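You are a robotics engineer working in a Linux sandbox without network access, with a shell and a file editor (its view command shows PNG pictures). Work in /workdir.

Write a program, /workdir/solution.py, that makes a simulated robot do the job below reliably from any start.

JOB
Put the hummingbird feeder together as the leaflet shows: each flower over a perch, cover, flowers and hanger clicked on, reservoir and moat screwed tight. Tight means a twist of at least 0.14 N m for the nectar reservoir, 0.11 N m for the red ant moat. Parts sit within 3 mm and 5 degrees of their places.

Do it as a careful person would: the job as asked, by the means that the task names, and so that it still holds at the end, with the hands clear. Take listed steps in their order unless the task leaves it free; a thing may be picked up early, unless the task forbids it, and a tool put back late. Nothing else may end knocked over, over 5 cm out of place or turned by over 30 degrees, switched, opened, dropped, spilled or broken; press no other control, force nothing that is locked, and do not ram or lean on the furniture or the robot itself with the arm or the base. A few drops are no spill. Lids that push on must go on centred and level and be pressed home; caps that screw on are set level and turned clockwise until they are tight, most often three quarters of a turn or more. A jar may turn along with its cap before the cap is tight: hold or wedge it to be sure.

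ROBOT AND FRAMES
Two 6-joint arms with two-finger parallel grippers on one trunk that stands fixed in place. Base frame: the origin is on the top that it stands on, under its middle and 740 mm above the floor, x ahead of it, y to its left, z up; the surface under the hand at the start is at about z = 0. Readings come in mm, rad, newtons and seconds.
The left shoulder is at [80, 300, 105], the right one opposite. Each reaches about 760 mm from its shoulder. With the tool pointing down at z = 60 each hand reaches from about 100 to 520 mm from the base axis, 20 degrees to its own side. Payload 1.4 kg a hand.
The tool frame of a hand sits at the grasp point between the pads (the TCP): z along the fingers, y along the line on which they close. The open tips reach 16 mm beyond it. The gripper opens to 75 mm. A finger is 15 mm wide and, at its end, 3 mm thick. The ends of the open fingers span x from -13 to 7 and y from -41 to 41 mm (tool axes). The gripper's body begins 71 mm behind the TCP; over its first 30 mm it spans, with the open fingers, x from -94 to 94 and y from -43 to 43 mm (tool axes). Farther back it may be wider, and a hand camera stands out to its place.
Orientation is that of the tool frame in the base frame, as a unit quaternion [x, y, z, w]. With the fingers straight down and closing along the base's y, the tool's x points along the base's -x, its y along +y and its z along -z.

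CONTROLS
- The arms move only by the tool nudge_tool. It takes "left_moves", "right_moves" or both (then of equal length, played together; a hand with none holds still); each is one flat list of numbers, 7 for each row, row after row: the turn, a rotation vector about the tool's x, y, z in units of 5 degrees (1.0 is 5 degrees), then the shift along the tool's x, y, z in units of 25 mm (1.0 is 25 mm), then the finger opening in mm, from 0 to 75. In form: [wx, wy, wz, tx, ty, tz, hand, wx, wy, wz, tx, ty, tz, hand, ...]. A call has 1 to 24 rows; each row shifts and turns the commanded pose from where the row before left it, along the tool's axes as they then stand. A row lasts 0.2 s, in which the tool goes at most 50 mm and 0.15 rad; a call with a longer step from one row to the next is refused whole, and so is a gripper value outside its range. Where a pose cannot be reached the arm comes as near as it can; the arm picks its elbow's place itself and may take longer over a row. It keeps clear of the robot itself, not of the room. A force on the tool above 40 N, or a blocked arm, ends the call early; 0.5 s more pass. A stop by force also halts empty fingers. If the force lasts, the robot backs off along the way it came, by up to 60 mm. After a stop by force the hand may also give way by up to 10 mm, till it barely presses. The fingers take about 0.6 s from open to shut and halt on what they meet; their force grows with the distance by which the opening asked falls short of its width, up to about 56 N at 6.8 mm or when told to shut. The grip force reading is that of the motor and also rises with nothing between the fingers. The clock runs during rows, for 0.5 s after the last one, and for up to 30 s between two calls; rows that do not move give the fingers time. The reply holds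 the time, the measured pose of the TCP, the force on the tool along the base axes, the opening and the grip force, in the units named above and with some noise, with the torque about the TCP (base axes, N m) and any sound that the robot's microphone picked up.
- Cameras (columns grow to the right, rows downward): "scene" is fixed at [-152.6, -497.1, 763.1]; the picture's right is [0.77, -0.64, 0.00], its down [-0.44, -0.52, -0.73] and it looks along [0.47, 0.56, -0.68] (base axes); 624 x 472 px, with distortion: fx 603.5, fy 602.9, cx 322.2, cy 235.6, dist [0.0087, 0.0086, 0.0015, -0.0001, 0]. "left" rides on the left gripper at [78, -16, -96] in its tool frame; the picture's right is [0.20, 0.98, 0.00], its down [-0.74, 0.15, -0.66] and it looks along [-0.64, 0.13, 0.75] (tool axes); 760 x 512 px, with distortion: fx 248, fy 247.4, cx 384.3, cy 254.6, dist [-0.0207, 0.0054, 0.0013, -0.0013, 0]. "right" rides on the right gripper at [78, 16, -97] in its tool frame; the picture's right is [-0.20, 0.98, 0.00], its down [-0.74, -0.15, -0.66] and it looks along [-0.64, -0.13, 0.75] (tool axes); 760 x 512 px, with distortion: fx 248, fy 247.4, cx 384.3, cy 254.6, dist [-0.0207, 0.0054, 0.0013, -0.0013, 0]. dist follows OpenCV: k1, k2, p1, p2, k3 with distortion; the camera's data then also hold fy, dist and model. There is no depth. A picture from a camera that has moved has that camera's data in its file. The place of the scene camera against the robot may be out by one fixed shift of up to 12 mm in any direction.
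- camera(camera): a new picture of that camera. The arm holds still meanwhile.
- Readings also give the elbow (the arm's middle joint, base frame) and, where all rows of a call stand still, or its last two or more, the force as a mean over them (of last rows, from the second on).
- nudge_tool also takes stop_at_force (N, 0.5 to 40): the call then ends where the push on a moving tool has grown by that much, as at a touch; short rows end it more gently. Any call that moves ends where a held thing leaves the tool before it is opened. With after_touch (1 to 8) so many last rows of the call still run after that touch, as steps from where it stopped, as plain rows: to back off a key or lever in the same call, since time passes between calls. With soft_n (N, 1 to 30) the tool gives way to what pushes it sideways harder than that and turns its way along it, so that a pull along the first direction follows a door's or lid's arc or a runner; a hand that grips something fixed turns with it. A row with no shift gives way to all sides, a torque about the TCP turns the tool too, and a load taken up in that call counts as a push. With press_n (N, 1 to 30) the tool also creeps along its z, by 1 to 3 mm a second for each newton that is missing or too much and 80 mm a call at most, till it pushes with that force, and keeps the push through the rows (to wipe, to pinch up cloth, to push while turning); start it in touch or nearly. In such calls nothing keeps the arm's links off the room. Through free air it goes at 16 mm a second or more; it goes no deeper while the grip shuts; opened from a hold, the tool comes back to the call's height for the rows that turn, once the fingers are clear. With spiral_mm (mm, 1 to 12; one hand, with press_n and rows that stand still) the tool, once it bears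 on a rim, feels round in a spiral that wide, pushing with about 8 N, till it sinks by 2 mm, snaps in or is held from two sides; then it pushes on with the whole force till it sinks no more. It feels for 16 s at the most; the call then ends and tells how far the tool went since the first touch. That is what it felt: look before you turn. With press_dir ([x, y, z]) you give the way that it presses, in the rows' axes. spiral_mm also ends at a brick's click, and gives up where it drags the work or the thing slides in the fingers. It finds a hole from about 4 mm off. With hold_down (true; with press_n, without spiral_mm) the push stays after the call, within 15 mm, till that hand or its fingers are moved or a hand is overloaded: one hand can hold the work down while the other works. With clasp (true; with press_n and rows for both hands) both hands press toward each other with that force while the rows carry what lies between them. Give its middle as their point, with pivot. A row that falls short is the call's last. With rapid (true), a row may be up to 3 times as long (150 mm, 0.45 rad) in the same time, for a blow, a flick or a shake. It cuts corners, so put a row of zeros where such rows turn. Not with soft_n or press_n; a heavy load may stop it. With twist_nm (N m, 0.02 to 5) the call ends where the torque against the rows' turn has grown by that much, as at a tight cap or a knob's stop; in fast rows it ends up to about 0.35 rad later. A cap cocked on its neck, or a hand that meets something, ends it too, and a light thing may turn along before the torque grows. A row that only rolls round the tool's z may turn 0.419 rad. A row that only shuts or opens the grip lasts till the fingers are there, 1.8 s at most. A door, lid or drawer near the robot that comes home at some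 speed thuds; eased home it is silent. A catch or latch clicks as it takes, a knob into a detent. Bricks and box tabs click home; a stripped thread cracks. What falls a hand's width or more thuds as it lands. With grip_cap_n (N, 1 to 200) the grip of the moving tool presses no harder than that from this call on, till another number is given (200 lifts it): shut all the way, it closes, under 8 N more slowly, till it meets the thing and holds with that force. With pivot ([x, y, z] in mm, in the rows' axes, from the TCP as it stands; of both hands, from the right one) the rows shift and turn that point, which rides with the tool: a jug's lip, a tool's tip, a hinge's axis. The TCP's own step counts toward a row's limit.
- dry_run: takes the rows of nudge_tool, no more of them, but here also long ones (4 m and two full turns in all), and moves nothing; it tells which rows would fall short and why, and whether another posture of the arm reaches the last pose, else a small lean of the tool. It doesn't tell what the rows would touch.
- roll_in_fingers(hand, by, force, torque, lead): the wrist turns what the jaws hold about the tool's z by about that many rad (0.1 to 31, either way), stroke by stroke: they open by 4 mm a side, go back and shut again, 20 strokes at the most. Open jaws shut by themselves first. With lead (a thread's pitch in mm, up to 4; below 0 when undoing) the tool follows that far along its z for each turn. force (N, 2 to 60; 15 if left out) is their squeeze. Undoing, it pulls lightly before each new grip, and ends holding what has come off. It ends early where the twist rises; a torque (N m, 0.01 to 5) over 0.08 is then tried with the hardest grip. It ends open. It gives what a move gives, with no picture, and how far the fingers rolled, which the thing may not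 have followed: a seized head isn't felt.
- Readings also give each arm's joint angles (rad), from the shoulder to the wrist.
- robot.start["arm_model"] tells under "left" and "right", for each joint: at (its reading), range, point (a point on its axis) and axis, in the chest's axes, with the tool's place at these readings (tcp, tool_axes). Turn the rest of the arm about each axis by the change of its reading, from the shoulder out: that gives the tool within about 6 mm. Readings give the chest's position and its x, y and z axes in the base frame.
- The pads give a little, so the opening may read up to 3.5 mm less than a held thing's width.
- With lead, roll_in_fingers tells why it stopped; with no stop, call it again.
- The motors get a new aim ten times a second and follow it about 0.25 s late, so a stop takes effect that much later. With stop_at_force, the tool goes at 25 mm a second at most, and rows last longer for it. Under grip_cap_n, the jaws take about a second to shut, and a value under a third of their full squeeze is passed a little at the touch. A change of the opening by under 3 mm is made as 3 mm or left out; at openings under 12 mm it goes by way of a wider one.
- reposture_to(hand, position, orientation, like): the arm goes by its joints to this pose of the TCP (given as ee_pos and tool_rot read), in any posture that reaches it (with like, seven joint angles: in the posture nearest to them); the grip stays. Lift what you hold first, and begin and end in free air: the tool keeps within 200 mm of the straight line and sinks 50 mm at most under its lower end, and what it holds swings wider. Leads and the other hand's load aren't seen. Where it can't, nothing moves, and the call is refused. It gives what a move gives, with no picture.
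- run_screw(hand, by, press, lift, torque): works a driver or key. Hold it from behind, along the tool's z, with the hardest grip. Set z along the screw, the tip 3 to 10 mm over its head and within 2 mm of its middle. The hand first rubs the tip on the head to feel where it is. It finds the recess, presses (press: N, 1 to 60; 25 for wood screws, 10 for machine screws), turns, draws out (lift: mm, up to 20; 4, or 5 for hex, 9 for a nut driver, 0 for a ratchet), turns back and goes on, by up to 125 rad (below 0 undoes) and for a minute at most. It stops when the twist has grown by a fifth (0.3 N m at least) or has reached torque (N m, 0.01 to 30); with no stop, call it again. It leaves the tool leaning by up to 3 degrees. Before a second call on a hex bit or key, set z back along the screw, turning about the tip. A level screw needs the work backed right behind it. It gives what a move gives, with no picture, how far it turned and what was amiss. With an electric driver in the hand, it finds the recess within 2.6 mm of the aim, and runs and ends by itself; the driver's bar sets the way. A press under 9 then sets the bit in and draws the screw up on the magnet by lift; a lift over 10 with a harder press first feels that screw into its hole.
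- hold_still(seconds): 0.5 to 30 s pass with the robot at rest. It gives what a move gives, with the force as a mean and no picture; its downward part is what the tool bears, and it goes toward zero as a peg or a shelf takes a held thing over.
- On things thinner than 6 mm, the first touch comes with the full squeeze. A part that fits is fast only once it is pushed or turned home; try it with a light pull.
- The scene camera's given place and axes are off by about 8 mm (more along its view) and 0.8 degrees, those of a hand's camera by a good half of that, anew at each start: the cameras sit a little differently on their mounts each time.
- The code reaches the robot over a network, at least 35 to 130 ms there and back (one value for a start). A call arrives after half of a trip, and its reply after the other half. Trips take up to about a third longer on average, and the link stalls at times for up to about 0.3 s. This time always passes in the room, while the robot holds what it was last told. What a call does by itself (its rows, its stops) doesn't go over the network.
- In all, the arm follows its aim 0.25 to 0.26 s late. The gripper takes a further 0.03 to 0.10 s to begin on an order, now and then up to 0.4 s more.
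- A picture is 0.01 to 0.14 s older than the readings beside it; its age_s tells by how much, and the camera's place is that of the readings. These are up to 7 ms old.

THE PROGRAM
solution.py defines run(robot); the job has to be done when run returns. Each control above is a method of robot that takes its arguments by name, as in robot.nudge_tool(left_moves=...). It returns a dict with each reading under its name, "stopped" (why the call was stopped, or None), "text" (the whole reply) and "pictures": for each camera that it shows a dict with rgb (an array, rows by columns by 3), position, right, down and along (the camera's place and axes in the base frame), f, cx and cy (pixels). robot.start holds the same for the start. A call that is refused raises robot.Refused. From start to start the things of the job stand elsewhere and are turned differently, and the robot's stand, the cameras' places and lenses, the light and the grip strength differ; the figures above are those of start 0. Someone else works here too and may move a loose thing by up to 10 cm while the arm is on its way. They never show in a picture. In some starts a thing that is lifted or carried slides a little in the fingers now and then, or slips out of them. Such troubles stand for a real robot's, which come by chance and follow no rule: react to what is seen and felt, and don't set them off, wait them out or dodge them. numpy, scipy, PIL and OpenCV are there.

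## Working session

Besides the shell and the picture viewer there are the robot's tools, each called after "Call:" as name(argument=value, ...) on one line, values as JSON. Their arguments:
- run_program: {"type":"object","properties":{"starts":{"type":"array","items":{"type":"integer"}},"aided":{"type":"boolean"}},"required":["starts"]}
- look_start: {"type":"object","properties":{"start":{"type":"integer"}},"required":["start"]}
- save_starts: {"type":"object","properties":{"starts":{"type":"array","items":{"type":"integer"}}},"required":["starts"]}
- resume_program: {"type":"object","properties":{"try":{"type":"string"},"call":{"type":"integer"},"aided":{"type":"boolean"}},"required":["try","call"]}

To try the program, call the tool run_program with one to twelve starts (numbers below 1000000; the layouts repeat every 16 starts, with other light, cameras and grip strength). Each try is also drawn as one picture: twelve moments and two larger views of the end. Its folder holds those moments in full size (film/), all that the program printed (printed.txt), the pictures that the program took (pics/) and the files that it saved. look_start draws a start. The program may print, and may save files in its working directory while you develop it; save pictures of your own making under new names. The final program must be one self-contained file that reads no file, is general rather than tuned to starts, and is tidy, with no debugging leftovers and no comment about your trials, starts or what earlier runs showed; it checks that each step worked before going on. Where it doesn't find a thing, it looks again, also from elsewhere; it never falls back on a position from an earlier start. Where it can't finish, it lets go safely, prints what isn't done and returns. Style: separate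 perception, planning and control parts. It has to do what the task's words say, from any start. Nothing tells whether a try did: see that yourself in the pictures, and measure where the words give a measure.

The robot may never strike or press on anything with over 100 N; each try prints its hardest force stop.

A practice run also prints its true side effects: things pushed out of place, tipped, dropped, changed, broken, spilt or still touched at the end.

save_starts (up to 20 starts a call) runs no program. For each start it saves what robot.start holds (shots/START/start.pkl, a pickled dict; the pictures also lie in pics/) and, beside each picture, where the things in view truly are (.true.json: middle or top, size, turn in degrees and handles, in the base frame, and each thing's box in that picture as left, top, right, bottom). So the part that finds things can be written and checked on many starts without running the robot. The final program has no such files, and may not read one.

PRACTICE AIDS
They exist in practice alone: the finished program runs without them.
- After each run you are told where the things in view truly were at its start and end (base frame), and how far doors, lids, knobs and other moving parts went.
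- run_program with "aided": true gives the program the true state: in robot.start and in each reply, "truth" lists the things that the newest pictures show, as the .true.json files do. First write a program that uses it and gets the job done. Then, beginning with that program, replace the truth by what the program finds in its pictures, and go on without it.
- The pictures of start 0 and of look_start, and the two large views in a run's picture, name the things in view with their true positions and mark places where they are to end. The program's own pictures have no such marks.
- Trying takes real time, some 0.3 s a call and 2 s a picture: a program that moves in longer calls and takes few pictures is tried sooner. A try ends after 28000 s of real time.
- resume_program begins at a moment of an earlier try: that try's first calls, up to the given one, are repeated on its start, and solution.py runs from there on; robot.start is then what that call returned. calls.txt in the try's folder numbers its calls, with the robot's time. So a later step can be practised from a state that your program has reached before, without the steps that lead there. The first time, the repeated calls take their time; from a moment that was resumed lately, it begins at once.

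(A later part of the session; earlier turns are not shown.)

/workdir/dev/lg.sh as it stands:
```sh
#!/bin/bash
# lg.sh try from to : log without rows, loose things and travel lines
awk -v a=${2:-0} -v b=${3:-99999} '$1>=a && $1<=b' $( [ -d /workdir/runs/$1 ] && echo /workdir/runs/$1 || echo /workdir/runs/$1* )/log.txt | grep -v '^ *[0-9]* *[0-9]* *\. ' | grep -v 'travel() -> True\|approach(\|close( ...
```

```bash
cd /workdir && cat src/80_task.py
```

```text
# ======================================================================================
# The task: looking, handling parts, and the steps of the leaflet
# ======================================================================================

# Postures for a first look round: the arm's turn inward, the hand's reach and height, its pitch and its turn inward.
SURVEY = ((12, 230, 200, 20, -45), (0, 270, 250, 38, 0), (48, 250, 220, 28, 12), (58, 190, 160, 5, 35),
          (25, 190, 150, 12, -80), (0, 205, 185, 15, 0))
JUST_GRASPED = np.array([0.02, 0.03, 0.04, 1.2, 0.3, 0.8])
JUST_LET_GO = np.array([0.04, 0.04, 0.06, 1.5, 1.5, 2])
SEATED = np.array([0.005, 0.005, 0.02, 0.25, 0.25, 0.3])
SNUG_TWIST, TIGHT_TWIST = 0.22, 0.3  # as read at the wrist, friction included


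class Scout:
    """Moves the hands' cameras to where they are needed."""

    def __init__(self, rig):
        self.rig, self.world, self.arms = rig, rig.world, rig.arms

    def park(self, side):
        arm = self.arms[side]
        if norm((arm.model.angles - PARKED) * JOINT_REACH) > 30:
            arm.travel(PARKED)

    def survey(self):
        for side, arm in self.arms.items():
            for pan, reach, height, pitch, yaw in SURVEY:
                inward = -SIDES[side] * DEG
                if arm.travel(backward(spin(pan * inward) @ shift([reach, 0, height])
                                       @ tool_down(yaw * inward, pitch * DEG))):
                    self.rig.look(side)
        self.rig.look("scene")
        for _ in range(6):
            if self.world.missing():
                self.search(self.world.missing())

    def look_at(self, points, weights, distances, subjects=(), shunned=(), sides=SIDES):
        """Takes a picture of some points with a free hand. Returns its side, or None if no hand can."""
        options = [(value, side, q) for side in sides if not self.arms[side].held
                   for value, q in viewpoints(self.world, side, points, weights, distances, subjects, shunned)]
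        for _, side, q in sorted(options, key=lambda option: -option[0]):
            if self.arms[side].travel(q):
                self.rig.look(side)
                return side
        return None

    def look_at_part(self, body, shunned=(), sides=SIDES):
        points = apply(body.world, body.kind.shape.samples(body.kind.shape.radius // 2))
        nearest = 110 + 1.2 * min(body.kind.shape.radius, 100)
        return self.look_at(points, np.ones(len(points)), (nearest, 2.2 * nearest), [body], shunned, sides)

    def make_out(self, body, tried=None):
        """Looks at a thing from up to three new places until it shows plainly. Tells whether it did."""
        tried = [] if tried is None else tried
        for _ in range(3):
            side = self.look_at_part(body, tried)
            if body not in self.world.bodies or side is None:
                return False
            tried.append(self.world.cameras[side].world[:3, 3])
            if body.seen and body.confirmed and body.turn_known:
                return True
        return False

    def search(self, kinds):
        """Looks for things of these kinds where one was glimpsed, or else where no camera has looked yet."""
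        lead = next((body for body in self.world.bodies if body.kind in kinds and not body.confirmed), None)
        if lead is None:
            self.look_at(self.world.floor.places, self.world.floor.interest, (230, 480))
        elif not self.make_out(lead) and lead in self.world.bodies and lead.kind is not LEAFLET:
            self.world.dismiss(lead)

    def find(self, kind):
        """The parts of a kind that lie about. Searches until there is one."""
        for _ in range(6):
            found = [body for body in self.world.of_kind(kind) if body.confirmed and not body.parent]
            if found:
                return found
            self.search([kind])
        self.world.reconsider(kind)
        raise Setback(f"no {kind.name} in sight")


class Handler:
    """Takes parts, carries them and puts them down."""

    def __init__(self, rig, scout):
        self.rig, self.world, self.arms, self.scout = rig, rig.world, rig.arms, scout
        self.failed_grasps = []

    def free_hands(self, but, keep_clear):
        """Puts down what a hand holds, unless it is of one kind and held well. Opens fingers that were left shut."""
        for arm in self.arms.values():
            if arm.held and (arm.held.kind is not but or arm.held.attempts > 1):
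                self.stow(arm.held, keep_clear)
            elif not arm.held and arm.opening == 0:
                self.let_go(arm, min(arm.model.width + 20, 75))

    def let_go(self, arm, opening):
        arm.open(opening)
        arm.withdraw()
        self.rig.look(arm.side)

    def approach(self, body, move, hover):
        """Brings the open fingers round a part, with a look on the way. Returns the tool pose."""
        arm, grip, planned = self.arms[move.side], move.grip, body.world
        self.scout.park(other_side(move.side))
        arm.opening = grip.opening
        arm.travel_to(hover)
        self.rig.look(move.side)
        if body not in self.world.bodies:
            raise Setback(f"the {body.kind.name} isn't where it was")
        if not (body.seen and body.turn_known) and (body.root is body or body.absent):
            self.failed_grasps.append(move)
            if not self.scout.make_out(body) and body in self.world.bodies and not body.parent:
                self.world.dismiss(body)
            raise Setback(f"the {body.kind.name} didn't show plainly")
        motion = nearest_equivalent(body.world, planned, body.kind.period) @ inverse(planned)
        tool = motion @ move.tool
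        if not alike(tool, move.tool, 20, 12 * DEG) or not is_clear(self.world, move.side, body, tool, grip.opening):
            raise Setback(f"the {body.kind.name} lies otherwise than was thought")
        if not alike(motion @ hover, arm.tool, 3, 3 * DEG):
            arm.glide(motion @ hover)
        arm.glide(tool)
        arm.settle(tool, grip.point, 1.2)
        return tool

    def take(self, body, move):
        arm, grip = self.arms[move.side], move.grip
        tool = self.approach(body, move, move.hover)
        self.failed_grasps.append(move)
        arm.close(grip)
        self.failed_grasps.pop()
        pose = inverse(arm.tool) @ body.world
        pose[Y, 3] += grip.point[Y] - apply(pose, grip.height * UP)[Y]
        body.grip, body.unsettled, body.fast, body.attempts, body.presses = grip, False, False, 0, 0
        body.anchor(arm.model, arm.tool @ pose, JUST_GRASPED)
        arm.glide(grip.lifted(tool, move.lift))
        self.rig.look(move.side)

    def bring(self, body, goals, fixed=()):
        """Gets a part into a hand that can set it on one of its goals. Returns that move."""
        for _ in range(12):
            if body not in self.world.bodies:
                raise Setback(f"the {body.kind.name} isn't where it was")
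            router, held = Router(self.world, body, goals, fixed), isinstance(body.parent, ArmModel)
            move = router.place() if held else router.pick(self.failed_grasps)
            if move is None:
                raise Setback(f"no way to move the {body.kind.name}")
            if held and move.goal is not None:
                return move
            if held:
                self.set_down(body, move)
            elif move.blockers:
                self.stow(move.blockers[0], [*goals.keep_clear, (body.middle, body.kind.shape.radius + 70)],
                          (*fixed, body))
            else:
                self.take(body, move)
        raise Setback(f"the {body.kind.name} doesn't get nearer to its place")

    def set_down(self, body, move):
        arm, pose, opening = self.arms[move.side], resting(body.kind, move.tool @ body.pose), body.grip.opening
        self.scout.park(other_side(move.side))
        arm.travel_to(move.hover)
        self.rig.look(move.side)
        pose = nearest_equivalent(pose, move.tool @ body.pose, body.kind.period)
        tool = off_table(move.side, pose @ inverse(body.pose), opening)
        if crowding(self.world, body, pose, 3) or not is_clear(self.world, move.side, body, tool, arm.model.width):
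            raise Setback(f"the place for the {body.kind.name} isn't free")
        arm.glide(raised(tool, 4))
        arm.ease(raised(tool, arm.lower(tool)))
        body.anchor(None, pose, ON_TABLE + GLIDE)
        self.let_go(arm, opening)

    def stow(self, body, keep_clear, fixed=()):
        """Puts a part out of the way. keep_clear lists circles (centre, radius)."""
        poses = free_poses(self.world, body, keep_clear, 6)
        if len(fixed) > 3 or not len(poses):
            raise Setback(f"no room to put the {body.kind.name} aside")
        self.set_down(body, self.bring(body, Goals(poses, keep_clear=keep_clear), fixed))


@dataclass(frozen=True, eq=False)
class Step:
    """A step of the leaflet: how the parts of a kind go onto their host."""
    kind: Kind
    host: Kind
    seat: tuple           # where its foot ends in the host's frame; four of a kind sit a quarter turn apart
    entry: float          # the height over the seat at which it meets its host
    rest: float           # the height at which it rests until it is pressed or screwed down
    steepness: float      # the most that the tool may lean as it is put on, in degrees
    period: float = 0     # the turn that is as good as none; 0 if any turn will do
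    push: float = 0       # the hardest press
    clicks: bool = False
    lead: float = 0       # the pitch of its thread

    @property
    def seats(self):
        return spin(np.arange(self.kind.count) * QUARTER) @ shift(self.seat)

    @property
    def is_low(self):
        """Whether the part can be pushed sideways without levering the cover off."""
        return self.host in (BASIN, COVER) and not self.lead

    @property
    def engaged(self):
        """The height under which it can't be standing on the rim."""
        return (self.entry + self.rest) / 2

    def seat_of(self, body):
        """The seat that a part on its host is nearest to, in the host's frame."""
        return self.seats[norm(self.seats[:, :3, 3] - body.pose[:3, 3]).argmin()]


STEPS = (
    Step(BAFFLE, BASIN, (0, 0, 4.3), entry=15.5, rest=0, steepness=40, push=5),
    Step(COVER, BASIN, (0, 0, 19), entry=7, rest=1.5, steepness=30, period=QUARTER, push=35, clicks=True),
    Step(PERCH, BASIN, (PEG_RADIUS, 0, 4.3), entry=16.5, rest=0, steepness=40, period=2 * np.pi, push=14),
    Step(FLOWER, COVER, (SPIGOT_RADIUS, 0, 11), entry=10.5, rest=3, steepness=30, push=32, clicks=True),
    Step(RESERVOIR, COVER, (0, 0, 13.4), entry=15.5, rest=5.3, steepness=100, lead=2.75),
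    Step(MOAT, RESERVOIR, (0, 0, 137), entry=11.5, rest=4, steepness=45, lead=1.33),
    Step(HANGER, MOAT, (0, 0, 28), entry=11.5, rest=1.5, steepness=100, push=29, clicks=True))


class Defeat(Exception):
    """A step keeps going wrong."""


class Job:
    """Works through the leaflet."""

    def __init__(self, robot):
        self.rig = Rig(robot)
        self.world, self.arms = self.rig.world, self.rig.arms
        self.scout = Scout(self.rig)
        self.handler = Handler(self.rig, self.scout)
        self.site, self.surveyed, self.reviewed = None, False, False

    def run(self):
        try:
            self.persist(self.look_round)
            self.persist(self.place_basin)
            for step in STEPS:
                self.persist(self.advance, step)
            self.persist(self.review)
            print("The feeder is put together.")
        except Defeat as reason:
            left = [step.kind.name for step in STEPS if not self.is_done(step)]
            print(f"Giving up: {reason}. Not done: {', '.join(left) or 'the last check'}.")
        self.stand_down()

    def persist(self, action, *arguments, patience=16):
        """Repeats an action until it reports that it is done."""
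        reason = "no progress"
        for _ in range(3 * patience):
            try:
                if action(*arguments):
                    return
            except Setback as setback:
                print(f"Trying again: {setback}.")
                reason, patience = setback, patience - 1
                if not patience:
                    break
        raise Defeat(reason)

    @property
    def keep_clear(self):
        centre = self.world.feeder.world if self.world.feeder else self.site
        return [] if centre is None else [(centre[:3, 3], FEEDER_RADIUS + 15)]

    def stand_down(self):
        """Leaves both hands empty, open and away from the work."""
        for _ in range(4):
            try:
                self.handler.free_hands(None, self.keep_clear)
                for side in SIDES:
                    self.scout.park(side)
                return
            except Setback as setback:
                print(f"Trying again: {setback}.")
        print("The hands couldn't be cleared.")

    def look_round(self):
        if not self.surveyed:
            self.scout.survey()
            self.surveyed = True
        return True

    def place_basin(self):
        """Stands the basin where both arms can work on it."""
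        if not self.world.feeder:
            self.handler.free_hands(BASIN, self.keep_clear)
            basin = self.in_hand() or self.scout.find(BASIN)[0]
            if self.site is None:
                self.site = choose_site(self.world, basin)
            self.handler.set_down(basin, self.handler.bring(basin, Goals(self.site[None], keep_clear=self.keep_clear)))
            if basin.seen and norm((basin.world - self.site)[:3, 3]) < 20:
                self.world.feeder = basin
        return bool(self.world.feeder)

    # The steps

    def in_hand(self):
        return next((arm.held for arm in self.arms.values() if arm.held), None)

    def on_feeder(self, kind):
        return [body for body in self.world.of_kind(kind) if isinstance(body.parent, Body)]

    def host_of(self, step):
        return self.world.feeder if step.host is BASIN else self.on_feeder(step.host)[0]

    def is_done(self, step):
        return sum(body.fast and not body.unsettled for body in self.on_feeder(step.kind)) == step.kind.count

    def advance(self, step):
        """Does the next thing that a step needs. Tells whether the step is done."""
        if POP in self.rig.sounds and self.world.is_covered():
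            self.press_stack()
        if self.is_done(step):
            return True
        self.handler.free_hands(step.kind, self.keep_clear)
        body = self.in_hand() or next((body for body in self.on_feeder(step.kind) if body.unsettled or not body.fast),
                                      None)
        if body is None or body is self.in_hand() or body.unsettled and not self.examine(step, body):
            candidates = [body] if body else self.scout.find(step.kind)
            seats, goals = self.goals_for(step)
            body = self.choose(candidates, goals)
            move = self.handler.bring(body, goals)
            body.attempts += 1
            self.put_on(step, body, move, seats[move.goal])
        elif step.lead and not body.fast:
            self.screw(step, body)
        elif not body.fast:
            self.press_again(step, body)
        return False

    def goals_for(self, step):
        """The step's free seats in the host's frame, and the same as goals for the planner."""
        taken = [body.pose[:3, 3] for body in self.on_feeder(step.kind) if not body.unsettled]
        seats = np.array([seat for seat in step.seats if all(norm(seat[:3, 3] - place) > 20 for place in taken)])
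        costs = 0.0
        if step.kind is HANGER:
            seats = seats @ spin(BEARINGS)
            costs = press_costs(self.world, HANGER, self.host_of(step).world @ seats)
        return seats, Goals(raised(self.host_of(step).world @ seats, step.rest), costs, step.entry - step.rest + 16,
                            step.steepness * DEG, self.keep_clear)

    def choose(self, candidates, goals):
        """The part that is easiest to bring."""
        def cost(body):
            move = Router(self.world, body, goals).pick(self.handler.failed_grasps)
            return move.cost if move else np.inf
        return min(candidates, key=cost) if len(candidates) > 1 else candidates[0]

    def tool_over(self, step, body, move, seat, height):
        """The tool pose at which the part in the hand is at a height over a seat."""
        pose = nearest_equivalent(self.host_of(step).world @ seat, move.tool @ body.pose, step.period)
        return raised(pose, height) @ inverse(body.pose)

    def line_up(self, step, body, move, seat, second_look):
        """Brings the part in the hand just over its seat, by what one camera or both show."""
        arm, host, cameras = self.arms[move.side], self.host_of(step), [move.side]
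        self.rig.look(move.side)
        if second_look or not self.feeder_seen() or self.world.uncertainty(body, host) > 0.9:
            cameras += filter(None, [self.scout.look_at_part(body, sides=[other_side(move.side)])])
        for _ in range(3):
            tool, seated = (self.tool_over(step, body, move, seat, height) for height in (step.entry, step.rest))
            if not alike(seated, move.tool, 20, 12 * DEG) or not is_clear(self.world, move.side, body, seated,
                                                                          arm.model.width):
                raise Setback(f"the {body.kind.name} or the feeder has shifted")
            if alike(raised(tool, 7), arm.tool, 3, 2.5 * DEG):
                return
            arm.hover(tool, body.pose[:3, 3], 7)
            for camera in cameras:
                self.rig.look(camera)

    def feeder_seen(self):
        return any(body.seen for body in self.world.bodies if body.root is self.world.feeder)

    def put_on(self, step, body, move, seat):
        """Lines the part in the hand up with its seat, lowers it, presses it if it can, and lets it go."""
        arm, tool_at = self.arms[move.side], partial(self.tool_over, step, body, move, seat)
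        self.scout.park(other_side(move.side))
        arm.travel_to(move.hover)
        for attempt in range(3):
            self.line_up(step, body, move, seat, attempt > 0 or step.kind.count == 1 and step.kind is not BAFFLE)
            self.rig.sounds.discard(SNAP)
            height = step.rest + arm.insert(tool_at(step.entry), body.pose[:3, 3], step.entry - step.rest)
            if height >= step.engaged:
                self.world.jolt_feeder()
            if step.is_low and step.engaged <= height < step.entry + 3:
                arm.seek()
                height = (arm.tool - tool_at(0))[Z, 3]
            if height < step.engaged:
                break
            arm.glide(tool_at(step.entry + 15), 30)
        else:
            body.attempts += 1
            raise Setback(f"the {body.kind.name} wouldn't go onto its seat")
        if step.kind is COVER:
            self.square_up(step, arm, tool_at)
        self.world.jolt_feeder()
        if step.push and arm.tool[Z, Z] < -np.cos(46 * DEG):
            self.press(step, arm, body, tool_at(step.rest), body.grip)
        height = 0 if body.fast else min(height, step.rest) if body.presses else height
        arm.ease(tool_at(height))
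        body.unsettled = True
        body.anchor(self.host_of(step), tool_at(max(height, 0)) @ body.pose, JUST_LET_GO)
        self.handler.let_go(arm, body.grip.opening)

    def square_up(self, step, arm, tool_at):
        """Checks how the cover is turned as it rests on the basin, since it won't turn once it has clicked."""
        for _ in range(3):
            self.rig.look(arm.side)
            if abs(heading(tool_at(0) @ inverse(arm.tool))) < 1.3 * DEG:
                return
            arm.ease(tool_at(step.rest + 2))
            arm.lower(tool_at(step.rest))

    def press(self, step, arm, body, tool, grip):
        """Presses harder and harder, until the part has clicked or the step's limit is reached."""
        for force in np.arange(5, step.push + 1, 3):
            if not (step.clicks and SNAP in self.rig.sounds):
                arm.bear(force, tool, grip.point)
        body.fast, body.presses = step.clicks and SNAP in self.rig.sounds, body.presses + 1

    def misfit(self, step, body):
        """The seat that a part on the feeder is nearest to, and how far it is from it: sideways, up and round."""
        seat = nearest_equivalent(step.seat_of(body), body.pose, step.period)
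        misfit = inverse(seat) @ body.pose
        return seat, norm(misfit[:2, 3]), misfit[Z, 3], heading(misfit)

    def examine(self, step, body):
        """Measures a part that was let go on the feeder, again if it seems amiss. Tells whether it is on a seat."""
        tried = []
        for looks_left in (2, 1, 0):
            seat, sideways, height, turn = self.misfit(step, body)
            astray = not body.fast and (sideways > 2.5 or height > step.engaged)
            home = height < 2.4 and abs(turn) < 3 * DEG
            if not looks_left or body.seen and not astray and (home or step.clicks or step.lead):
                break
            if not self.scout.make_out(body, tried) and body.absent:
                self.world.forget(body)
                raise Setback(f"the {body.kind.name} is no longer on the feeder")
        if step.lead:
            body.fast &= height < max(2, step.lead)
        elif step.clicks:
            body.fast |= body.presses > 2 and height < step.rest / 2
        else:
            body.fast = home
        if astray or not body.fast and body.presses > 2:
            return False
        pose, deviations = raised(seat, 0 if body.fast else max(height, 0)) @ spin(turn), SEATED * (3 - 2 * body.fast)
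        body.unsettled = False
        body.constrain(pose, 3 * SEATED)
        body.anchor(body.parent, body.parent.world @ pose, deviations)
        return True

    def grasp_on_top(self, body, move):
        """Brings the open fingers round a part on the feeder. Returns the tool pose."""
        if move is None:
            raise Setback(f"no way to get at the {body.kind.name} from above")
        hover = way_out(Room(self.world, move.side, other_parked=True), move.tool, move.grip.opening, 40)
        return self.handler.approach(body, move, hover)

    def press_again(self, step, body):
        """Takes a part that sits on its seat from above, sets it straight and presses it home."""
        move, grip = plan_press(self.world, body), TOP_GRIPS[body.kind]
        tool = self.grasp_on_top(body, move)
        arm = self.arms[move.side]
        arm.close(grip)
        turn = heading(inverse(body.pose) @ nearest_equivalent(step.seat_of(body), body.pose, step.period))
        tool = turned(tool, turn, body.world[:3, 3])
        self.rig.sounds.discard(SNAP)
        self.world.jolt_feeder()
        arm.ease(tool)
        self.press(step, arm, body, tool, grip)
        arm.ease(raised(tool, -step.rest * body.fast))
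        body.unsettled = True
        body.anchor(body.parent, body.world @ spin(turn), JUST_LET_GO)
        self.handler.let_go(arm, grip.opening)

    def press_stack(self):
        """Presses the cover and all that is on it home again, after something has popped up."""
        self.handler.free_hands(None, self.keep_clear)
        top = max((body for kind in (COVER, RESERVOIR, MOAT, HANGER) for body in self.on_feeder(kind)),
                  key=lambda body: body.middle[Z])
        move, grip = plan_press(self.world, top), TOP_GRIPS[top.kind]
        tool = self.grasp_on_top(top, move)
        arm = self.arms[move.side]
        arm.close(grip)
        for force in np.arange(5, max(step.push for step in STEPS) + 1, 3):
            arm.bear(force, tool, grip.point)
        self.rig.sounds.discard(POP)
        arm.bear(0, tool, grip.point)
        self.handler.let_go(arm, grip.opening)

    def screw(self, step, body):
        """Turns a part clockwise, stroke by stroke, until it is tight.

        The hand presses the feeder onto the table, whose friction then holds it against the twist.
        """
        (centre, radius), = self.keep_clear
        for thing in filter(is_loose, list(self.world.bodies)):
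            if norm(apply(thing.world, thing.kind.shape.vertices)[:, :2] - centre[:2]).min() < radius - 8:
                self.handler.stow(thing, self.keep_clear)
        (move, arc), grip = plan_stroke(self.world, body), TOP_GRIPS[body.kind]
        tool = self.grasp_on_top(body, move)
        arm, grasp, point = self.arms[move.side], inverse(body.world) @ tool, grip.point
        parts, snug = int(np.ceil(arc / (35 * DEG))), False
        for _ in range(int((step.rest / step.lead + 2) * 2 * np.pi / arc) + 1):
            arm.close(grip)
            axis, swept, along = body.world[:3, 3], 0, 0
            arm.bear(4, tool, point)
            while swept < arc - 1e-6 and not body.fast:
                arm.bear(7 if snug else 4, turned(tool, -swept, axis), point, -arc / parts, 0 if snug else step.lead)
                body.fast = snug and arm.twist > TIGHT_TWIST
                swept, along = swept + arc / parts, along + arc / parts * (snug + (arm.twist > SNUG_TWIST)) / 2
                snug = arm.twist > SNUG_TWIST
            arm.bear(0, turned(tool, -swept, axis), point)
            self.note_stroke(step, body, swept - along, along)
            if body.fast:
                body.unsettled = True
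                body.anchor(body.parent, body.world, JUST_LET_GO)
                self.handler.let_go(arm, grip.opening)
                self.scout.look_at_part(body)
                return
            arm.open(grip.opening)
            self.rig.look(move.side)
            tool = nearest_equivalent(body.world, tool @ inverse(grasp), 0) @ grasp
            arm.swing(tool, swept, body.world[:3, 3])
            arm.settle(tool, point, 2.5)
        raise Setback(f"the {body.kind.name} doesn't get tight")

    def note_stroke(self, step, body, screwed, along):
        """Expects the part to have gone down its thread, and the feeder to have turned along."""
        sunk = min(screwed * step.lead / (2 * np.pi), max(body.pose[Z, 3] - step.seat[Z], 0))
        body.anchor(body.parent, raised(body.world, -sunk), 2 * SEATED)
        feeder = self.world.feeder
        feeder.anchor(None, feeder.world @ spin(-along), ON_TABLE + [0, 0, 0.03 + min(along, 0.2), 3, 3, 0])

    def review(self):
        """Measures once more how the perches stand, since only friction holds them."""
        step = next(step for step in STEPS if step.kind is PERCH)
        if not self.reviewed:
            self.reviewed = True
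            for body in self.on_feeder(PERCH):
                body.unsettled, body.seen = True, False
                body.anchor(body.parent, body.world, SEATED + [0, 0, 0.06, 0, 0, 1])
        return self.advance(step)


def run(robot):
    Job(robot).run()
```

```bash
cd /workdir && cat src/70_control.py
```

```text
# ======================================================================================
# Control
# ======================================================================================

ROW_TIME, MOST_ROWS = 0.2, 24
ROW_UNITS = np.array([5 * DEG] * 3 + [25] * 3)
FRICTION = np.array([0.07, 0.14, 0.16, 0.37, 0.38, 0.35]) * DEG   # how far each joint stops short of its aim
DEADBAND = np.array([0.015, 0.015, 0.02, 0.08, 0.08, 0.08]) * DEG
STIFFNESS = np.array([350, 350, 350, 11, 11, 11])                # of the motors, in N m a radian
TOUCH = 5                                                        # an upward push beyond what friction feigns, in N
YIELDING = {"soft_n": 30}                                        # such moves also end nearer to their aims
SNAP, POP = "snap", "pop"                                        # the sounds of a part clicking on and coming off


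class Setback(Exception):
    """Something didn't go as planned. The job goes on from what the cameras then show."""


def timed(path, speeds):
    """Runs of joint angles, one for each row of a call, that go along a path no faster than the speeds."""
    tools = forward(path)
    shifts, turns = np.diff(tools[:, :3, 3], axis=0), np.diff(tools[:, :3, :3], axis=0).reshape(-1, 9)
    lengths = np.maximum(norm(shifts), 265 * norm(turns)) + 1e-6
    stations, legs = np.r_[0, np.cumsum(lengths)], np.diff(path, axis=0) * JOINT_REACH + 1e-9
    limits = np.r_[15, speeds[1:-1] * np.cos(angle_between(legs[:-1], legs[1:])).clip(0.3), 15]
    speeds = np.sqrt(limits ** 2 + 2 * 300 * abs(stations[:, None] - stations)).min(1)
    times = np.r_[0, np.cumsum(2 * lengths / (speeds[:-1] + speeds[1:]))]
    count = int(times[-1] / ROW_TIME) + 1
    if count > MOST_ROWS - 3:
        half = np.clip(np.searchsorted(times, times[-1] / 2), 1, len(path) - 2)
        return timed(path[:half + 1], limits[:half + 1]) + timed(path[half:], limits[half:])
    rows = np.array([np.interp(np.linspace(0, times[-1], count + 1), times, angles) for angles in path.T]).T
    rows[1:-1, 3:] += 0.75 * np.gradient(rows, axis=0)[1:-1, 3:]  # the wrist lags behind the other joints
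    return [rows[1:]]


class Rig:
    """The robot, with the world's models kept in step with its replies."""

    def __init__(self, robot):
        self.robot, self.world, self.reply = robot, World(robot.start), robot.start
        self.sounds = set()  # heard and not yet dealt with
        self.arms = {side: Arm(self, side) for side in SIDES}

    def nudge(self, side, rows, **options):
        try:
            self.reply = self.robot.nudge_tool(**{side + "_moves": np.ravel(rows).tolist()}, **options)
        except self.robot.Refused as reason:
            raise Setback(f"a move was refused: {reason}") from None
        self.sounds |= {sound for sound in (SNAP, POP) if sound in (self.reply.get("heard") or "")}
        for name, model in self.world.arms.items():
            model.move_to(read_joints(name, self.reply))
            model.width = self.reply[name + "_grip_width"]
        return self.reply["stopped"]

    def look(self, camera):
        self.world.observe(Picture(camera, self.robot.camera(camera=camera)["pictures"][camera]))


class Arm:
    """Drives one arm. Its poses and joint angles are true ones; the arm's model turns them into motor angles."""

    def __init__(self, rig, side):
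        self.rig, self.world, self.side, self.model = rig, rig.world, side, rig.world.arms[side]
        self.aim = self.model.motors  # the motor angles that it was last told
        self.opening = 75
        self.force = 0                # with which it bears down

    @property
    def tool(self):
        return self.model.world

    @property
    def held(self):
        return next((body for body in self.world.bodies if body.parent is self.model), None)

    @property
    def load(self):
        """The upward push on the tool."""
        return self.rig.reply.get(self.side + "_mean force", self.rig.reply[self.side + "_wrist_force"])[Z]

    def solve(self, tools):
        q = backward(inverse(self.model.base.world) @ tools)
        if not ((q > JOINT_LOW - 4 * DEG) & (q < JOINT_HIGH + 4 * DEG)).all():
            raise Setback(f"the {self.side} arm can't reach that far")
        return q

    # Rows

    def play(self, aims, **options):
        """Leads the commanded pose through these motor angles, and lets the arm come to rest."""
        aims = np.clip(aims, JOINT_LOW + 0.002, JOINT_HIGH - 0.002)
        tools, twists = forward(np.r_[[self.aim], aims]), []
        for start, end in zip(tools, tools[1:]):
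            twist = to_twist(inverse(start) @ end)
            count = int(max(norm(twist[:3]) / 0.147, norm(twist[3:]) / 48)) + 1
            poses = [between(start, end, share) for share in np.linspace(0, 1, count + 1)]
            twists += [to_twist(inverse(a) @ b) for a, b in zip(poses, poses[1:])]
        rows = np.c_[np.r_[twists, np.zeros((2, 6))] / ROW_UNITS, np.full(len(twists) + 2, self.opening)]
        for first in range(0, len(rows), MOST_ROWS):
            stopped = self.rig.nudge(self.side, rows[first:first + MOST_ROWS], **options)
            if stopped:
                self.aim, self.force = self.model.motors, 0
                self.check_hold()
                raise Setback(stopped)
        self.aim = aims[-1]
        self.check_hold()

    def check_hold(self):
        body = self.held
        if body and self.model.width < body.grip.width - 6:
            self.world.forget(body)
            raise Setback(f"the {body.kind.name} slipped out of the fingers")

    def despite_friction(self, path):
        """The aims that bring the joints through these angles."""
        aims, aim, reached = [], self.aim, self.model.motors
        for angles in path:
            motors = self.model.motors_for(angles)
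            moving = abs(motors - reached) > DEADBAND
            aim = np.where(moving, motors + FRICTION * np.sign(motors - reached), aim)
            reached = np.where(moving, motors, reached)
            aims.append(aim)
        return np.array(aims)

    def rebase(self):
        """In free air, the aim can only be as far from the readings as friction lets it be."""
        self.aim = self.model.motors + np.clip(self.aim - self.model.motors, -FRICTION, FRICTION)

    # Moves in free air

    def steer(self, path, **options):
        """Goes through these joint angles. A joint that has moved then trails its aim by all its friction."""
        before, aims = self.model.motors, self.despite_friction(path)
        lag = FRICTION * np.sign(aims[-1] - self.model.motors_for(path[-1]))
        self.play(aims, **options)
        if self.load < TOUCH:
            self.rebase()
            self.aim = np.where(abs(self.model.motors - before) > 3 * DEADBAND, self.model.motors + lag, self.aim)
        if not alike(self.tool, self.model.base.world @ forward(path[-1]), 18, 8 * DEG):
            raise Setback(f"the {self.side} arm fell short")

    def follow(self, path, speeds, **options):
        for run in timed(path, np.broadcast_to(speeds, len(path))):
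            self.steer(run, **options)

    def travel(self, goal):
        """Goes to joint angles by a path that keeps clear of everything. Tells whether there is one."""
        opening = self.model.width if self.held else self.opening
        found = find_path(Room(self.world, self.side), goal, opening, self.world.random)
        if found:
            self.follow(found[0], np.clip(6 * found[1], 25, 220))
        return bool(found)

    def travel_to(self, tool):
        if not any(self.travel(self.solve(tool)) for _ in range(4)):  # each search draws other waypoints
            raise Setback(f"the {self.side} arm has no clear path")

    def glide(self, tool, speed=45):
        """Goes to a pose in a straight line."""
        start = self.tool
        twist = to_twist(inverse(start) @ tool)
        shares = np.linspace(0, 1, int(max(100 * norm(twist[:3]), norm(twist[3:])) / 3) + 3)
        self.follow(self.solve(np.array([between(start, tool, share) for share in shares])), speed, **YIELDING)

    def swing(self, tool, angle, centre):
        """Comes to a pose through an angle round the vertical through a point."""
        self.follow(self.solve(turned(tool, np.linspace(-angle, 0, int(abs(angle) / (3 * DEG)) + 3), centre)), 200)

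    def pinpoint(self, tool, point, height=0):
        """Joint angles that bring a point of the tool frame to a height over its place in a pose.

        Wrist joints stick, so those that are about right stay as they are, and the stiff joints make up for it.
        """
        q, angles = self.solve(tool), self.model.angles
        q[3:] = np.where(abs(q - angles)[3:] < 0.45 * DEG, angles[3:], q[3:])
        for _ in range(3):
            frames = self.model.base.world @ link_frames(q)
            reached, twists = apply(frames[6], point), joint_twists(frames)[:, :3]
            lever = twists[3:] + np.cross(twists[:3].T, reached).T
            miss = apply(tool, point) + height * UP - reached
            q[:3] += lever.T @ np.linalg.solve(lever @ lever.T + 100 * np.eye(3), miss)
        return q

    def hover(self, tool, point, height=0):
        """Brings a point of the tool frame to a height over its place in a near pose."""
        start, goal = self.model.angles, self.pinpoint(tool, point, height)
        self.steer(np.linspace(start, goal, int(norm(forward(goal)[:3, 3] - forward(start)[:3, 3]) / 5) + 2)[1:],
                   **YIELDING)

    def settle(self, tool, point, tolerance):
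        for _ in range(2):
            if norm(apply(tool, point) - apply(self.tool, point)) > tolerance:
                self.hover(tool, point)

    def withdraw(self, distance=45):
        self.glide(way_out(Room(self.world, self.side), self.tool, self.opening, distance))

    # The fingers

    def close(self, grip):
        """Shuts the fingers, which have to meet the part."""
        self.opening = 0
        self.play([self.aim], grip_cap_n=grip.force)
        if not -5 < self.model.width - grip.width < 4:
            raise Setback(f"the fingers missed the {grip.kind.name}")

    def open(self, opening):
        self.opening, self.force = opening, 0
        self.play([self.aim])
        self.rebase()

    # Moves in touch

    def lean(self, q):
        """Lets the arm come to near joint angles, or as near as what it touches allows."""
        goal, self.force = self.despite_friction([q])[0], 0
        self.play(np.linspace(self.aim, goal, 3)[1:], **YIELDING)

    def ease(self, tool):
        self.lean(self.solve(tool))

    def lower(self, tool):
        """Goes down to a pose and a little beyond, until it bears. Returns how high above the pose that is."""
        height, beyond = self.tool[Z, 3] - tool[Z, 3], 1.8 + self.give
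        for asked in np.linspace(height, -beyond, max(int((height + beyond) / 4.5), 0) + 2)[1:]:
            self.ease(raised(tool, asked))
            height = self.tool[Z, 3] - tool[Z, 3]
            if height > asked + 1.7 + 0.7 * self.give:
                break
        return height

    def insert(self, tool, point, depth):
        """Lowers a point of the tool frame through its place in a pose and on by a depth, until it bears.

        Returns how much of the depth is left.
        """
        idle = max(self.load, 0)
        for height in (5, 3, 1.5):
            self.hover(tool, point, height)
            if self.load > idle + TOUCH:
                return depth + height
        self.lean(self.pinpoint(tool, point, -2.3 - self.give))
        sunk = (apply(tool, point) - apply(self.tool, point))[Z]
        return depth - sunk if sunk < 0.8 else self.lower(raised(tool, -depth))

    def seek(self):
        """Feels round for the seat under the part in the hand, with a light push straight down."""
        self.ease(raised(self.tool, 2))
        self.rig.nudge(self.side, [[0] * 6 + [self.opening]] * 2, press_n=6, spiral_mm=4,
                       press_dir=(-forward(self.aim)[Z, :3]).tolist())
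        self.force = max(self.load, 0)
        self.aim = self.model.motors + self.torques(self.model.angles) * self.force / STIFFNESS
        self.check_hold()

    @property
    def give(self):
        """By how many millimetres the motors yield for each newton that pushes the tool up."""
        return 1000 * (self.torques(self.model.angles) ** 2 / STIFFNESS).sum()

    def torques(self, angles, point=(0, 0, 0)):
        """The joint torques for each newton with which a point of the tool frame is pushed down."""
        frames = self.model.base.world @ link_frames(angles)
        return joint_torques(frames, apply(frames[6], point), -UP)

    def loaded_tool(self, point):
        """Where the tool is, given that the joints bend under the push."""
        angles = self.model.angles
        bends = self.model.compliance * self.torques(angles, point) * self.force
        return self.model.base.world @ forward(angles - bends)

    def bear(self, force, attitude, point, turn=0.0, lead=0.0):
        """Pushes straight down at a point of the tool frame, with the tool turned like a given pose.

        With a turn, the tool also goes round the vertical through the point and follows a thread down.
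        """
        contact = apply(self.loaded_tool(point), point)
        start = shift(contact - apply(attitude, point)) @ attitude
        angles = np.linspace(0, turn, int(abs(turn) / (4.5 * DEG)) + 2)[1:]
        aims = [self.model.motors_for(q) + (self.model.compliance + 1 / STIFFNESS) * self.torques(q, point) * force
                for q in self.solve(raised(turned(start, angles, contact), angles * lead / (2 * np.pi)))]
        self.play(aims if turn else np.linspace(self.aim, aims[0], 5)[[1, 2, 3, 4, 4]])
        self.force = force

    @property
    def twist(self):
        """The torque about the vertical on the tool."""
        return abs(self.rig.reply[self.side + "_wrist_torque"][Z])
```

```bash
cd /workdir && cat runs/056_start59/printed.txt | head -50; bash dev/lg.sh 056_start59 330 400
```

```text
[357] the fingers missed the flower. [367] the fingers missed the flower. [419] no flower in sight. [435] no flower in sight. [451] no flower in sight. [467] no flower in sight. [484] no flower in sight. [501] no flower in sight. ENOUGH
calls 501 pics 144 clock 1049 real 1312 cpu 173
331 LOOK right floH[-4.2 -2.6 0.7] flo-? flo-?22
331 put_on(flower flower@[391 -257 42] [right tilt1 at[339 -26 59] c0.0 b[] g1])
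334 LOOK right floH[0.1 -0.6 -0.1] flo-? flo-?22
336 LOOK right floH[0.9 -0.6 0.5] flo-? flo-?22
342 insert(7.50) -> 0.73 
342 press(flower flower@[339 -26 44])
350 LOOK right floF~[-0.2 -0.8 0.2] flo-? flo-?22
350 == CK a flower
350 examine(flower flower@[339 -26 41]) -> True 
350 == CK a flower
350 pick() -> [right tilt53 at[742 -216 30] c7.7 b[] gNone] 
353 LOOK right flo-? flo-?24
357 SETBACK the fingers missed the flower
357 PRINT Trying again: the fingers missed the flower.
357 == CK a flower
360 LOOK right flo-? flo-?24
360 pick() -> [right tilt62 at[757 -211 28] c8.1 b[] gNone] 
362 LOOK right flo-? flo-?25
367 SETBACK the fingers missed the flower
367 PRINT Trying again: the fingers missed the flower.
367 == CK a flower
370 LOOK right flo-? flo-?25
370 search()
370 make_out(flower@[66 -538 11])
373 LOOK right flo-?25
373 search()
373 make_out(flower@[546 -539 11])
375 LOOK right 
375 pick() -> [right tilt28 at[540 -528 25] c1.0 b[] gNone] 
377 LOOK right 
382 LOOK right floH[-8.2 -5 0.5]
382 put_on(flower flower@[542 -529 45] [right tilt29 at[337 42 59] c0.2 b[] g1])
384 LOOK right floH[1.6 -0.4 -0.3] flo-?19
386 LOOK right floH[1.7 -0.4 0.1] flo-?19
392 insert(7.50) -> -0.40 
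392 press(flower flower@[338 43 43])
400 LOOK right floF~[0.8 -0.3 0.1] flo-?19 flo-?29
400 == CK a flower
400 examine(flower flower@[339 42 40]) -> True 
400 == CK a flower
400 search()
400 make_out(flower@[770 -191 11])
```

```bash
cd /workdir && awk '$1>=345&&$1<=372' runs/056_start59/log.txt | cut -c1-260; cat src/65_grasps.py | sed -n 1,140p
```

```text
 345    752     . r 7r F[-1.7 -2.5  9. ] Tz-0.01 w26.2 z64.3
 346    754     . r 7r F[ 0.4 -0.4  8.9] Tz-0.04 w26.2 z60.4 HEARD snap
 347    755    . r 4r F[1.8 0.8 0.9] Tz0.02 w26.2 z62.4
 347    755  let_go(42)
 348    756     . r 3r F[ 2.7  1.5 -0.3] Tz0.00 w42.2 z61.2
 349    759     . r 8r F[2.2 3.  0.5] Tz0.01 w42.2 z107.1
 350    759   LOOK right 0.4s lea floF covF perF perF floF~[-0.2 -0.8 0.2] perF flo-? flo-?22
 350    759 == CK a flower
 350    759 examine(flower flower@[339. -26.  41.]) -> True 0.0s
 350    759 == CK a flower
 350    759 pick() -> [right tilt53 at[ 742. -216.   30.] c7.7 b[] gNone] 0.6s
 350    759 take(flower@[ 750. -215.   11.] [right tilt53 at[ 742. -216.   30.] c7.7 b[] gNone])
 350    759  approach(flower@[ 750. -215.   11.] [right tilt53 at[ 742. -216.   30.] c7.7 b[] gNone])
 351    764      . r 15r F[-3.1 -3.1  0. ] Tz-0.03 w42.2 z86.0
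 352    767      . r 15r F[-5.3 -0.9 -0.5] Tz0.00 w42.2 z80.3
 352    767   travel() -> True 0.0s
 353    767   LOOK right 0.3s dry13 flo18 moa17 flo-? flo-?24
 354    770     . r 7r F[-6.8 -1.  -0.8] Tz-0.04 w42.2 z51.3
 355    771     . r 3r F[-3.2 -0.8  0.1] Tz0.00 w42.2 z43.1
 356    772     . r 4r F[4.7 0.4 0.6] Tz-0.02 w42.2 z46.2
 357    775     . r 3r F[-6.2 -0.8 -0.1] Tz-0.03 w0.7 z54.8
 357    775   SETBACK the fingers missed the flower
 357    775 PRINT Trying again: the fingers missed the flower.
 357    775 == CK a flower
 357    775 let_go(20.70)
 358    776    . r 3r F[-2.5 -1.2  0.3] Tz-0.02 w20.6 z54.6
 359    778    . r 8r F[-1.   0.4 -2.3] Tz-0.03 w20.6 z92.1
 360    778  LOOK right 0.3s lea flo19 moa17 flo-? flo-?24
 360    778 pick() -> [right tilt62 at[ 757. -211.   28.] c8.1 b[] gNone] 0.6s
 360    778 take(flower@[ 767. -211.   11.] [right tilt62 at[ 757. -211.   28.] c8.1 b[] gNone])
 360    778  approach(flower@[ 767. -211.   11.] [right tilt62 at[ 757. -211.   28.] c8.1 b[] gNone])
 361    784      . r 20r F[1.5 0.  1.2] Tz-0.01 w41.8 z85.8
 361    784   travel() -> True 0.0s
 362    784   LOOK right 0.2s lea flo18 moa18 flo-? flo-?25
 363    786     . r 3r F[-3.9 -1.3  0.4] Tz-0.02 w41.8 z85.4
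 364    788     . r 7r F[-6.4 -1.5  0.5] Tz-0.01 w41.8 z52.4
 365    789     . r 3r F[-3.1 -0.9 -0.4] Tz0.00 w41.8 z47.1
 366    790     . r 3r F[1.8 0.7 0.6] Tz-0.01 w41.8 z51.6
 367    792     . r 3r F[-4.5 -0.2  0.6] Tz0.02 w7.4 z58.9
 367    792   SETBACK the fingers missed the flower
 367    792 PRINT Trying again: the fingers missed the flower.
 367    792 == CK a flower
 367    792 let_go(27.40)
 368    794    . r 3r F[-5.7 -0.5  0.1] Tz-0.01 w27.4 z54.3
 369    796    . r 8r F[-1.  -0.9 -0.3] Tz0.00 w27.4 z100.6
 370    796  LOOK right 0.2s moa18 flo-? flo-?25
 370    796 search()
 370    796  make_out(flower@[  66. -538.   11.])
 370    796   look_at_part(flower@[  66. -538.   11.])
 371    801       . r 15r F[2.7 0.3 1.2] Tz0.01 w27.4 z196.6
 372    805       . r 15r F[-1.1  1.8  0.5] Tz-0.01 w27.4 z96.9
 372    805    travel() -> True 1.1s
# ======================================================================================
# Planning: grasps, regrasps and the work spot
# ======================================================================================

BEARINGS = np.arange(24) * 15 * DEG
FEEDER_RADIUS = 122


@dataclass(frozen=True, eq=False)
class Grip:
    """A way to hold a part: by a round stretch of it, from any bearing and at various pitches."""
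    kind: Kind
    height: float        # where on the part's axis the pads close
    point: tuple         # the same point in the tool frame
    width: float
    opening: float
    force: float
    pitches: tuple       # degrees between the tool and the part's axis
    rolls: tuple = (0,)  # degrees about the tool's z
    cost: float = 0
    slant: float = 0     # how far the hand draws back for each millimetre that it lifts
    lean: float = 0      # for a stretch that is round about another axis: degrees between the two

    @cached_property
    def grasps(self):
        """Tool poses in the part's frame, by bearing and attitude."""
        pitch, roll = lattice(self.pitches, self.rolls).T * DEG
        return (raised(spin(self.lean * DEG, X), self.height) @ tool_down(BEARINGS[:, None], pitch) @ spin(roll)
                @ shift(-np.array(self.point)))

    @lru_cache(maxsize=None)
    def penalties(self, side):
        """The cost of each grasp; infinite if the hand would touch the part elsewhere, or miss it."""
        def gaps(opening):
            hand = hand_spheres(side, round(opening))
            points = apply(self.grasps.reshape(-1, 4, 4), hand[:, :3])
            return self.kind.shape.gaps(points, hand[:, 3], 3).min(1).reshape(self.grasps.shape[:2])
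        usable = (np.minimum(gaps(self.opening), gaps(self.width + 7)) > 1.2) & (gaps(self.width) < 0.5)
        return np.where(usable, self.cost, np.inf)

    def lifted(self, tools, lift):
        return raised(shift(-self.slant * lift * tools[..., :3, Z] * [1, 1, 0]) @ tools, lift)


def with_makeshifts(usual, *changes):
    """The usual grip on a part, and variants of it for a part that lies awkwardly."""
    return (usual, *[replace(usual, **{"cost": 1, **change}) for change in changes])


FROM_ABOVE = (-30, -20, -10, 0, 10, 20, 28, 36, 43, 49)
GRIPS = {grips[0].kind: grips for grips in (
    with_makeshifts(Grip(BASIN, 15.2, (0, 0, 8), 10, 32, 45, FROM_ABOVE)),
    with_makeshifts(Grip(BAFFLE, 13.5, (0, 0, 8), 21, 40, 35, FROM_ABOVE)),
    with_makeshifts(Grip(COVER, 23, (0, 0, 8), 37.6, 58, 45, FROM_ABOVE)),
    with_makeshifts(Grip(PERCH, 13, (0, 0, 8), 15.6, 32, 30, FROM_ABOVE)),
    with_makeshifts(Grip(FLOWER, 18, (0, 0, 8), 26.7, 42, 40, FROM_ABOVE)),
    with_makeshifts(Grip(RESERVOIR, 92, (0, 0, 1), 58, 75, 25, (50, 58, 66, 74, 82, 90, 105, 120, 135)),
                    dict(pitches=(-60, -75, -90, -105, -120)),
                    dict(pitches=(-90, 66, 90, 120), height=62, point=(0, 0, 5)),
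                    dict(pitches=(-90, 66, 90, 120), height=110, point=(0, 0, 5)),
                    dict(pitches=(-115, -90, 90, 115, 140), height=6.5, point=(1, 0, 11), width=27.7, opening=48,
                         force=50, cost=3)),
    with_makeshifts(Grip(MOAT, 13, (0, 0, 7), 49, 68, 25, FROM_ABOVE)),
    with_makeshifts(Grip(HANGER, 12.5, (0, 0, 10), 16.8, 34, 25, (60, 68, 76, 84, 92, 104)),
                    dict(pitches=(-68, -92, -104, 104, 116), height=13, point=(3, 0, 13)),
                    dict(pitches=(-56, -68, -80), point=(-6, 0, 11)),
                    dict(pitches=(-130, -115, -100, -85, 100, 115, 130, 140, 150), height=1.5, point=(-2, 0, 10),
                         width=29, opening=46, cost=1.5),
                    dict(pitches=(90,), rolls=(-90, 90), height=31, point=(0, 0, 14.5), width=62, opening=75,
                         cost=2.5)))}


def far_grip(kind, height, cost=2, **changes):
    """A grip with the fingertips and a hand that is nearly flat."""
    usual = dict(point=(4.5, 0, 14), pitches=(50, 53, 56, 59, 62, 65), rolls=(-34, -18, 0, 18, 34), slant=0.7)
    return replace(GRIPS[kind][0], height=height, cost=cost, **{**usual, **changes})


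# Further grips for a part that lies far away.
FAR_GRIPS = (
    far_grip(BAFFLE, 14.5), far_grip(COVER, 25.5), far_grip(PERCH, 16),
    far_grip(FLOWER, 18, 1, point=(3, 0, 12), rolls=(0,)), far_grip(FLOWER, 18.5),
    far_grip(FLOWER, 19.5, 3, point=(5.5, 0, 17.5)),
    far_grip(MOAT, 20, 1, point=(3, 0, 12), rolls=(0,)), far_grip(MOAT, 35, width=7.7, opening=24),
    far_grip(RESERVOIR, 75, point=(0, 0, 8), pitches=(25, 35, 45, 135, 145, 155), rolls=(-30, 0, 30)),
    *[far_grip(HANGER, 45.9, 3, point=(3, 13.9 * side, 14), width=4.5, opening=17, lean=lean, rolls=(0,),
               pitches=(20, 28, 36, 43, 50, 56)) for side in (-1, 1) for lean in (-90, 90)])
# The grips for screwing or pressing a part that stands on the feeder.
TOP_GRIPS = {grip.kind: grip for grip in (
    *[GRIPS[kind][0] for kind in (BAFFLE, COVER, PERCH, FLOWER)],
    Grip(RESERVOIR, 108, (0, 0, 2), 58, 75, 22, (5, 10, 15, 20, 25, 30)),
    Grip(MOAT, 14, (0, 0, 6), 49, 75, 22, (20, 24, 28, 32, 36, 42)),
    Grip(HANGER, 16, (0, 0, 10), 16.8, 38, 35, (20, 24, 28, 32, 36, 42)))}


def equivalents(pose, period):
    """The pose with all the turns about its own z that look the same."""
    return pose[..., None, :, :] @ spin(BEARINGS[::max(1, round(period / BEARINGS[1]))])


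def nearest_equivalent(pose, like, period):
    turn = heading(inverse(pose) @ like)
    return pose @ spin(np.round(turn / period) * period if period else turn)


def resting(kind, pose):
    """The pose, moved up or down until the part touches the table."""
    return raised(pose, -apply(pose, kind.shape.vertices)[:, Z].min())


def is_loose(body):
    """Whether it is a part that lies about and may be put elsewhere."""
    return body.kind in PARTS and body.kind is not BASIN and not body.parent


def table_gaps(side, tools, opening):
    """By how much the hand at each pose stays above the table, beyond a margin."""
    hand = hand_spheres(side, round(opening))
    return (tools[..., Z, :] @ np.c_[hand[:, :3], np.ones(len(hand))].T - 1.12 * hand[:, 3] - 1.4).min(-1)


def off_table(side, tools, opening):
    """The tool poses, raised by a few millimetres where the hand would touch the table."""
    return raised(tools, (0.01 - table_gaps(side, tools, opening)).clip(0, 7))


class Bench:
    """Rates tool poses for one arm; lower is better, and infinite is impossible."""
    BLOCKED = 7

    def __init__(self, world, side, body, fixed=()):
        self.room = Room(world, side, without=[body, *world.carried_by(body)], other_parked=True)
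        self.loose = np.array([is_loose(thing) and thing not in fixed for thing in self.room.things], bool)

    def costs(self, tools, grip, lift, allowed=True, collisions=True):
        """Cost of having the open hand at each pose and `lift` above it."""
        result, opening = np.full(tools.shape[:-2], np.inf), grip.opening
        usable = allowed & (tools[..., Z, Z] < 0.1)
        usable[usable] = table_gaps(self.room.side, tools[usable], opening) > 0
        q, spare = self.room.reach(np.stack([tools[usable], grip.lifted(tools[usable], lift)]))
```

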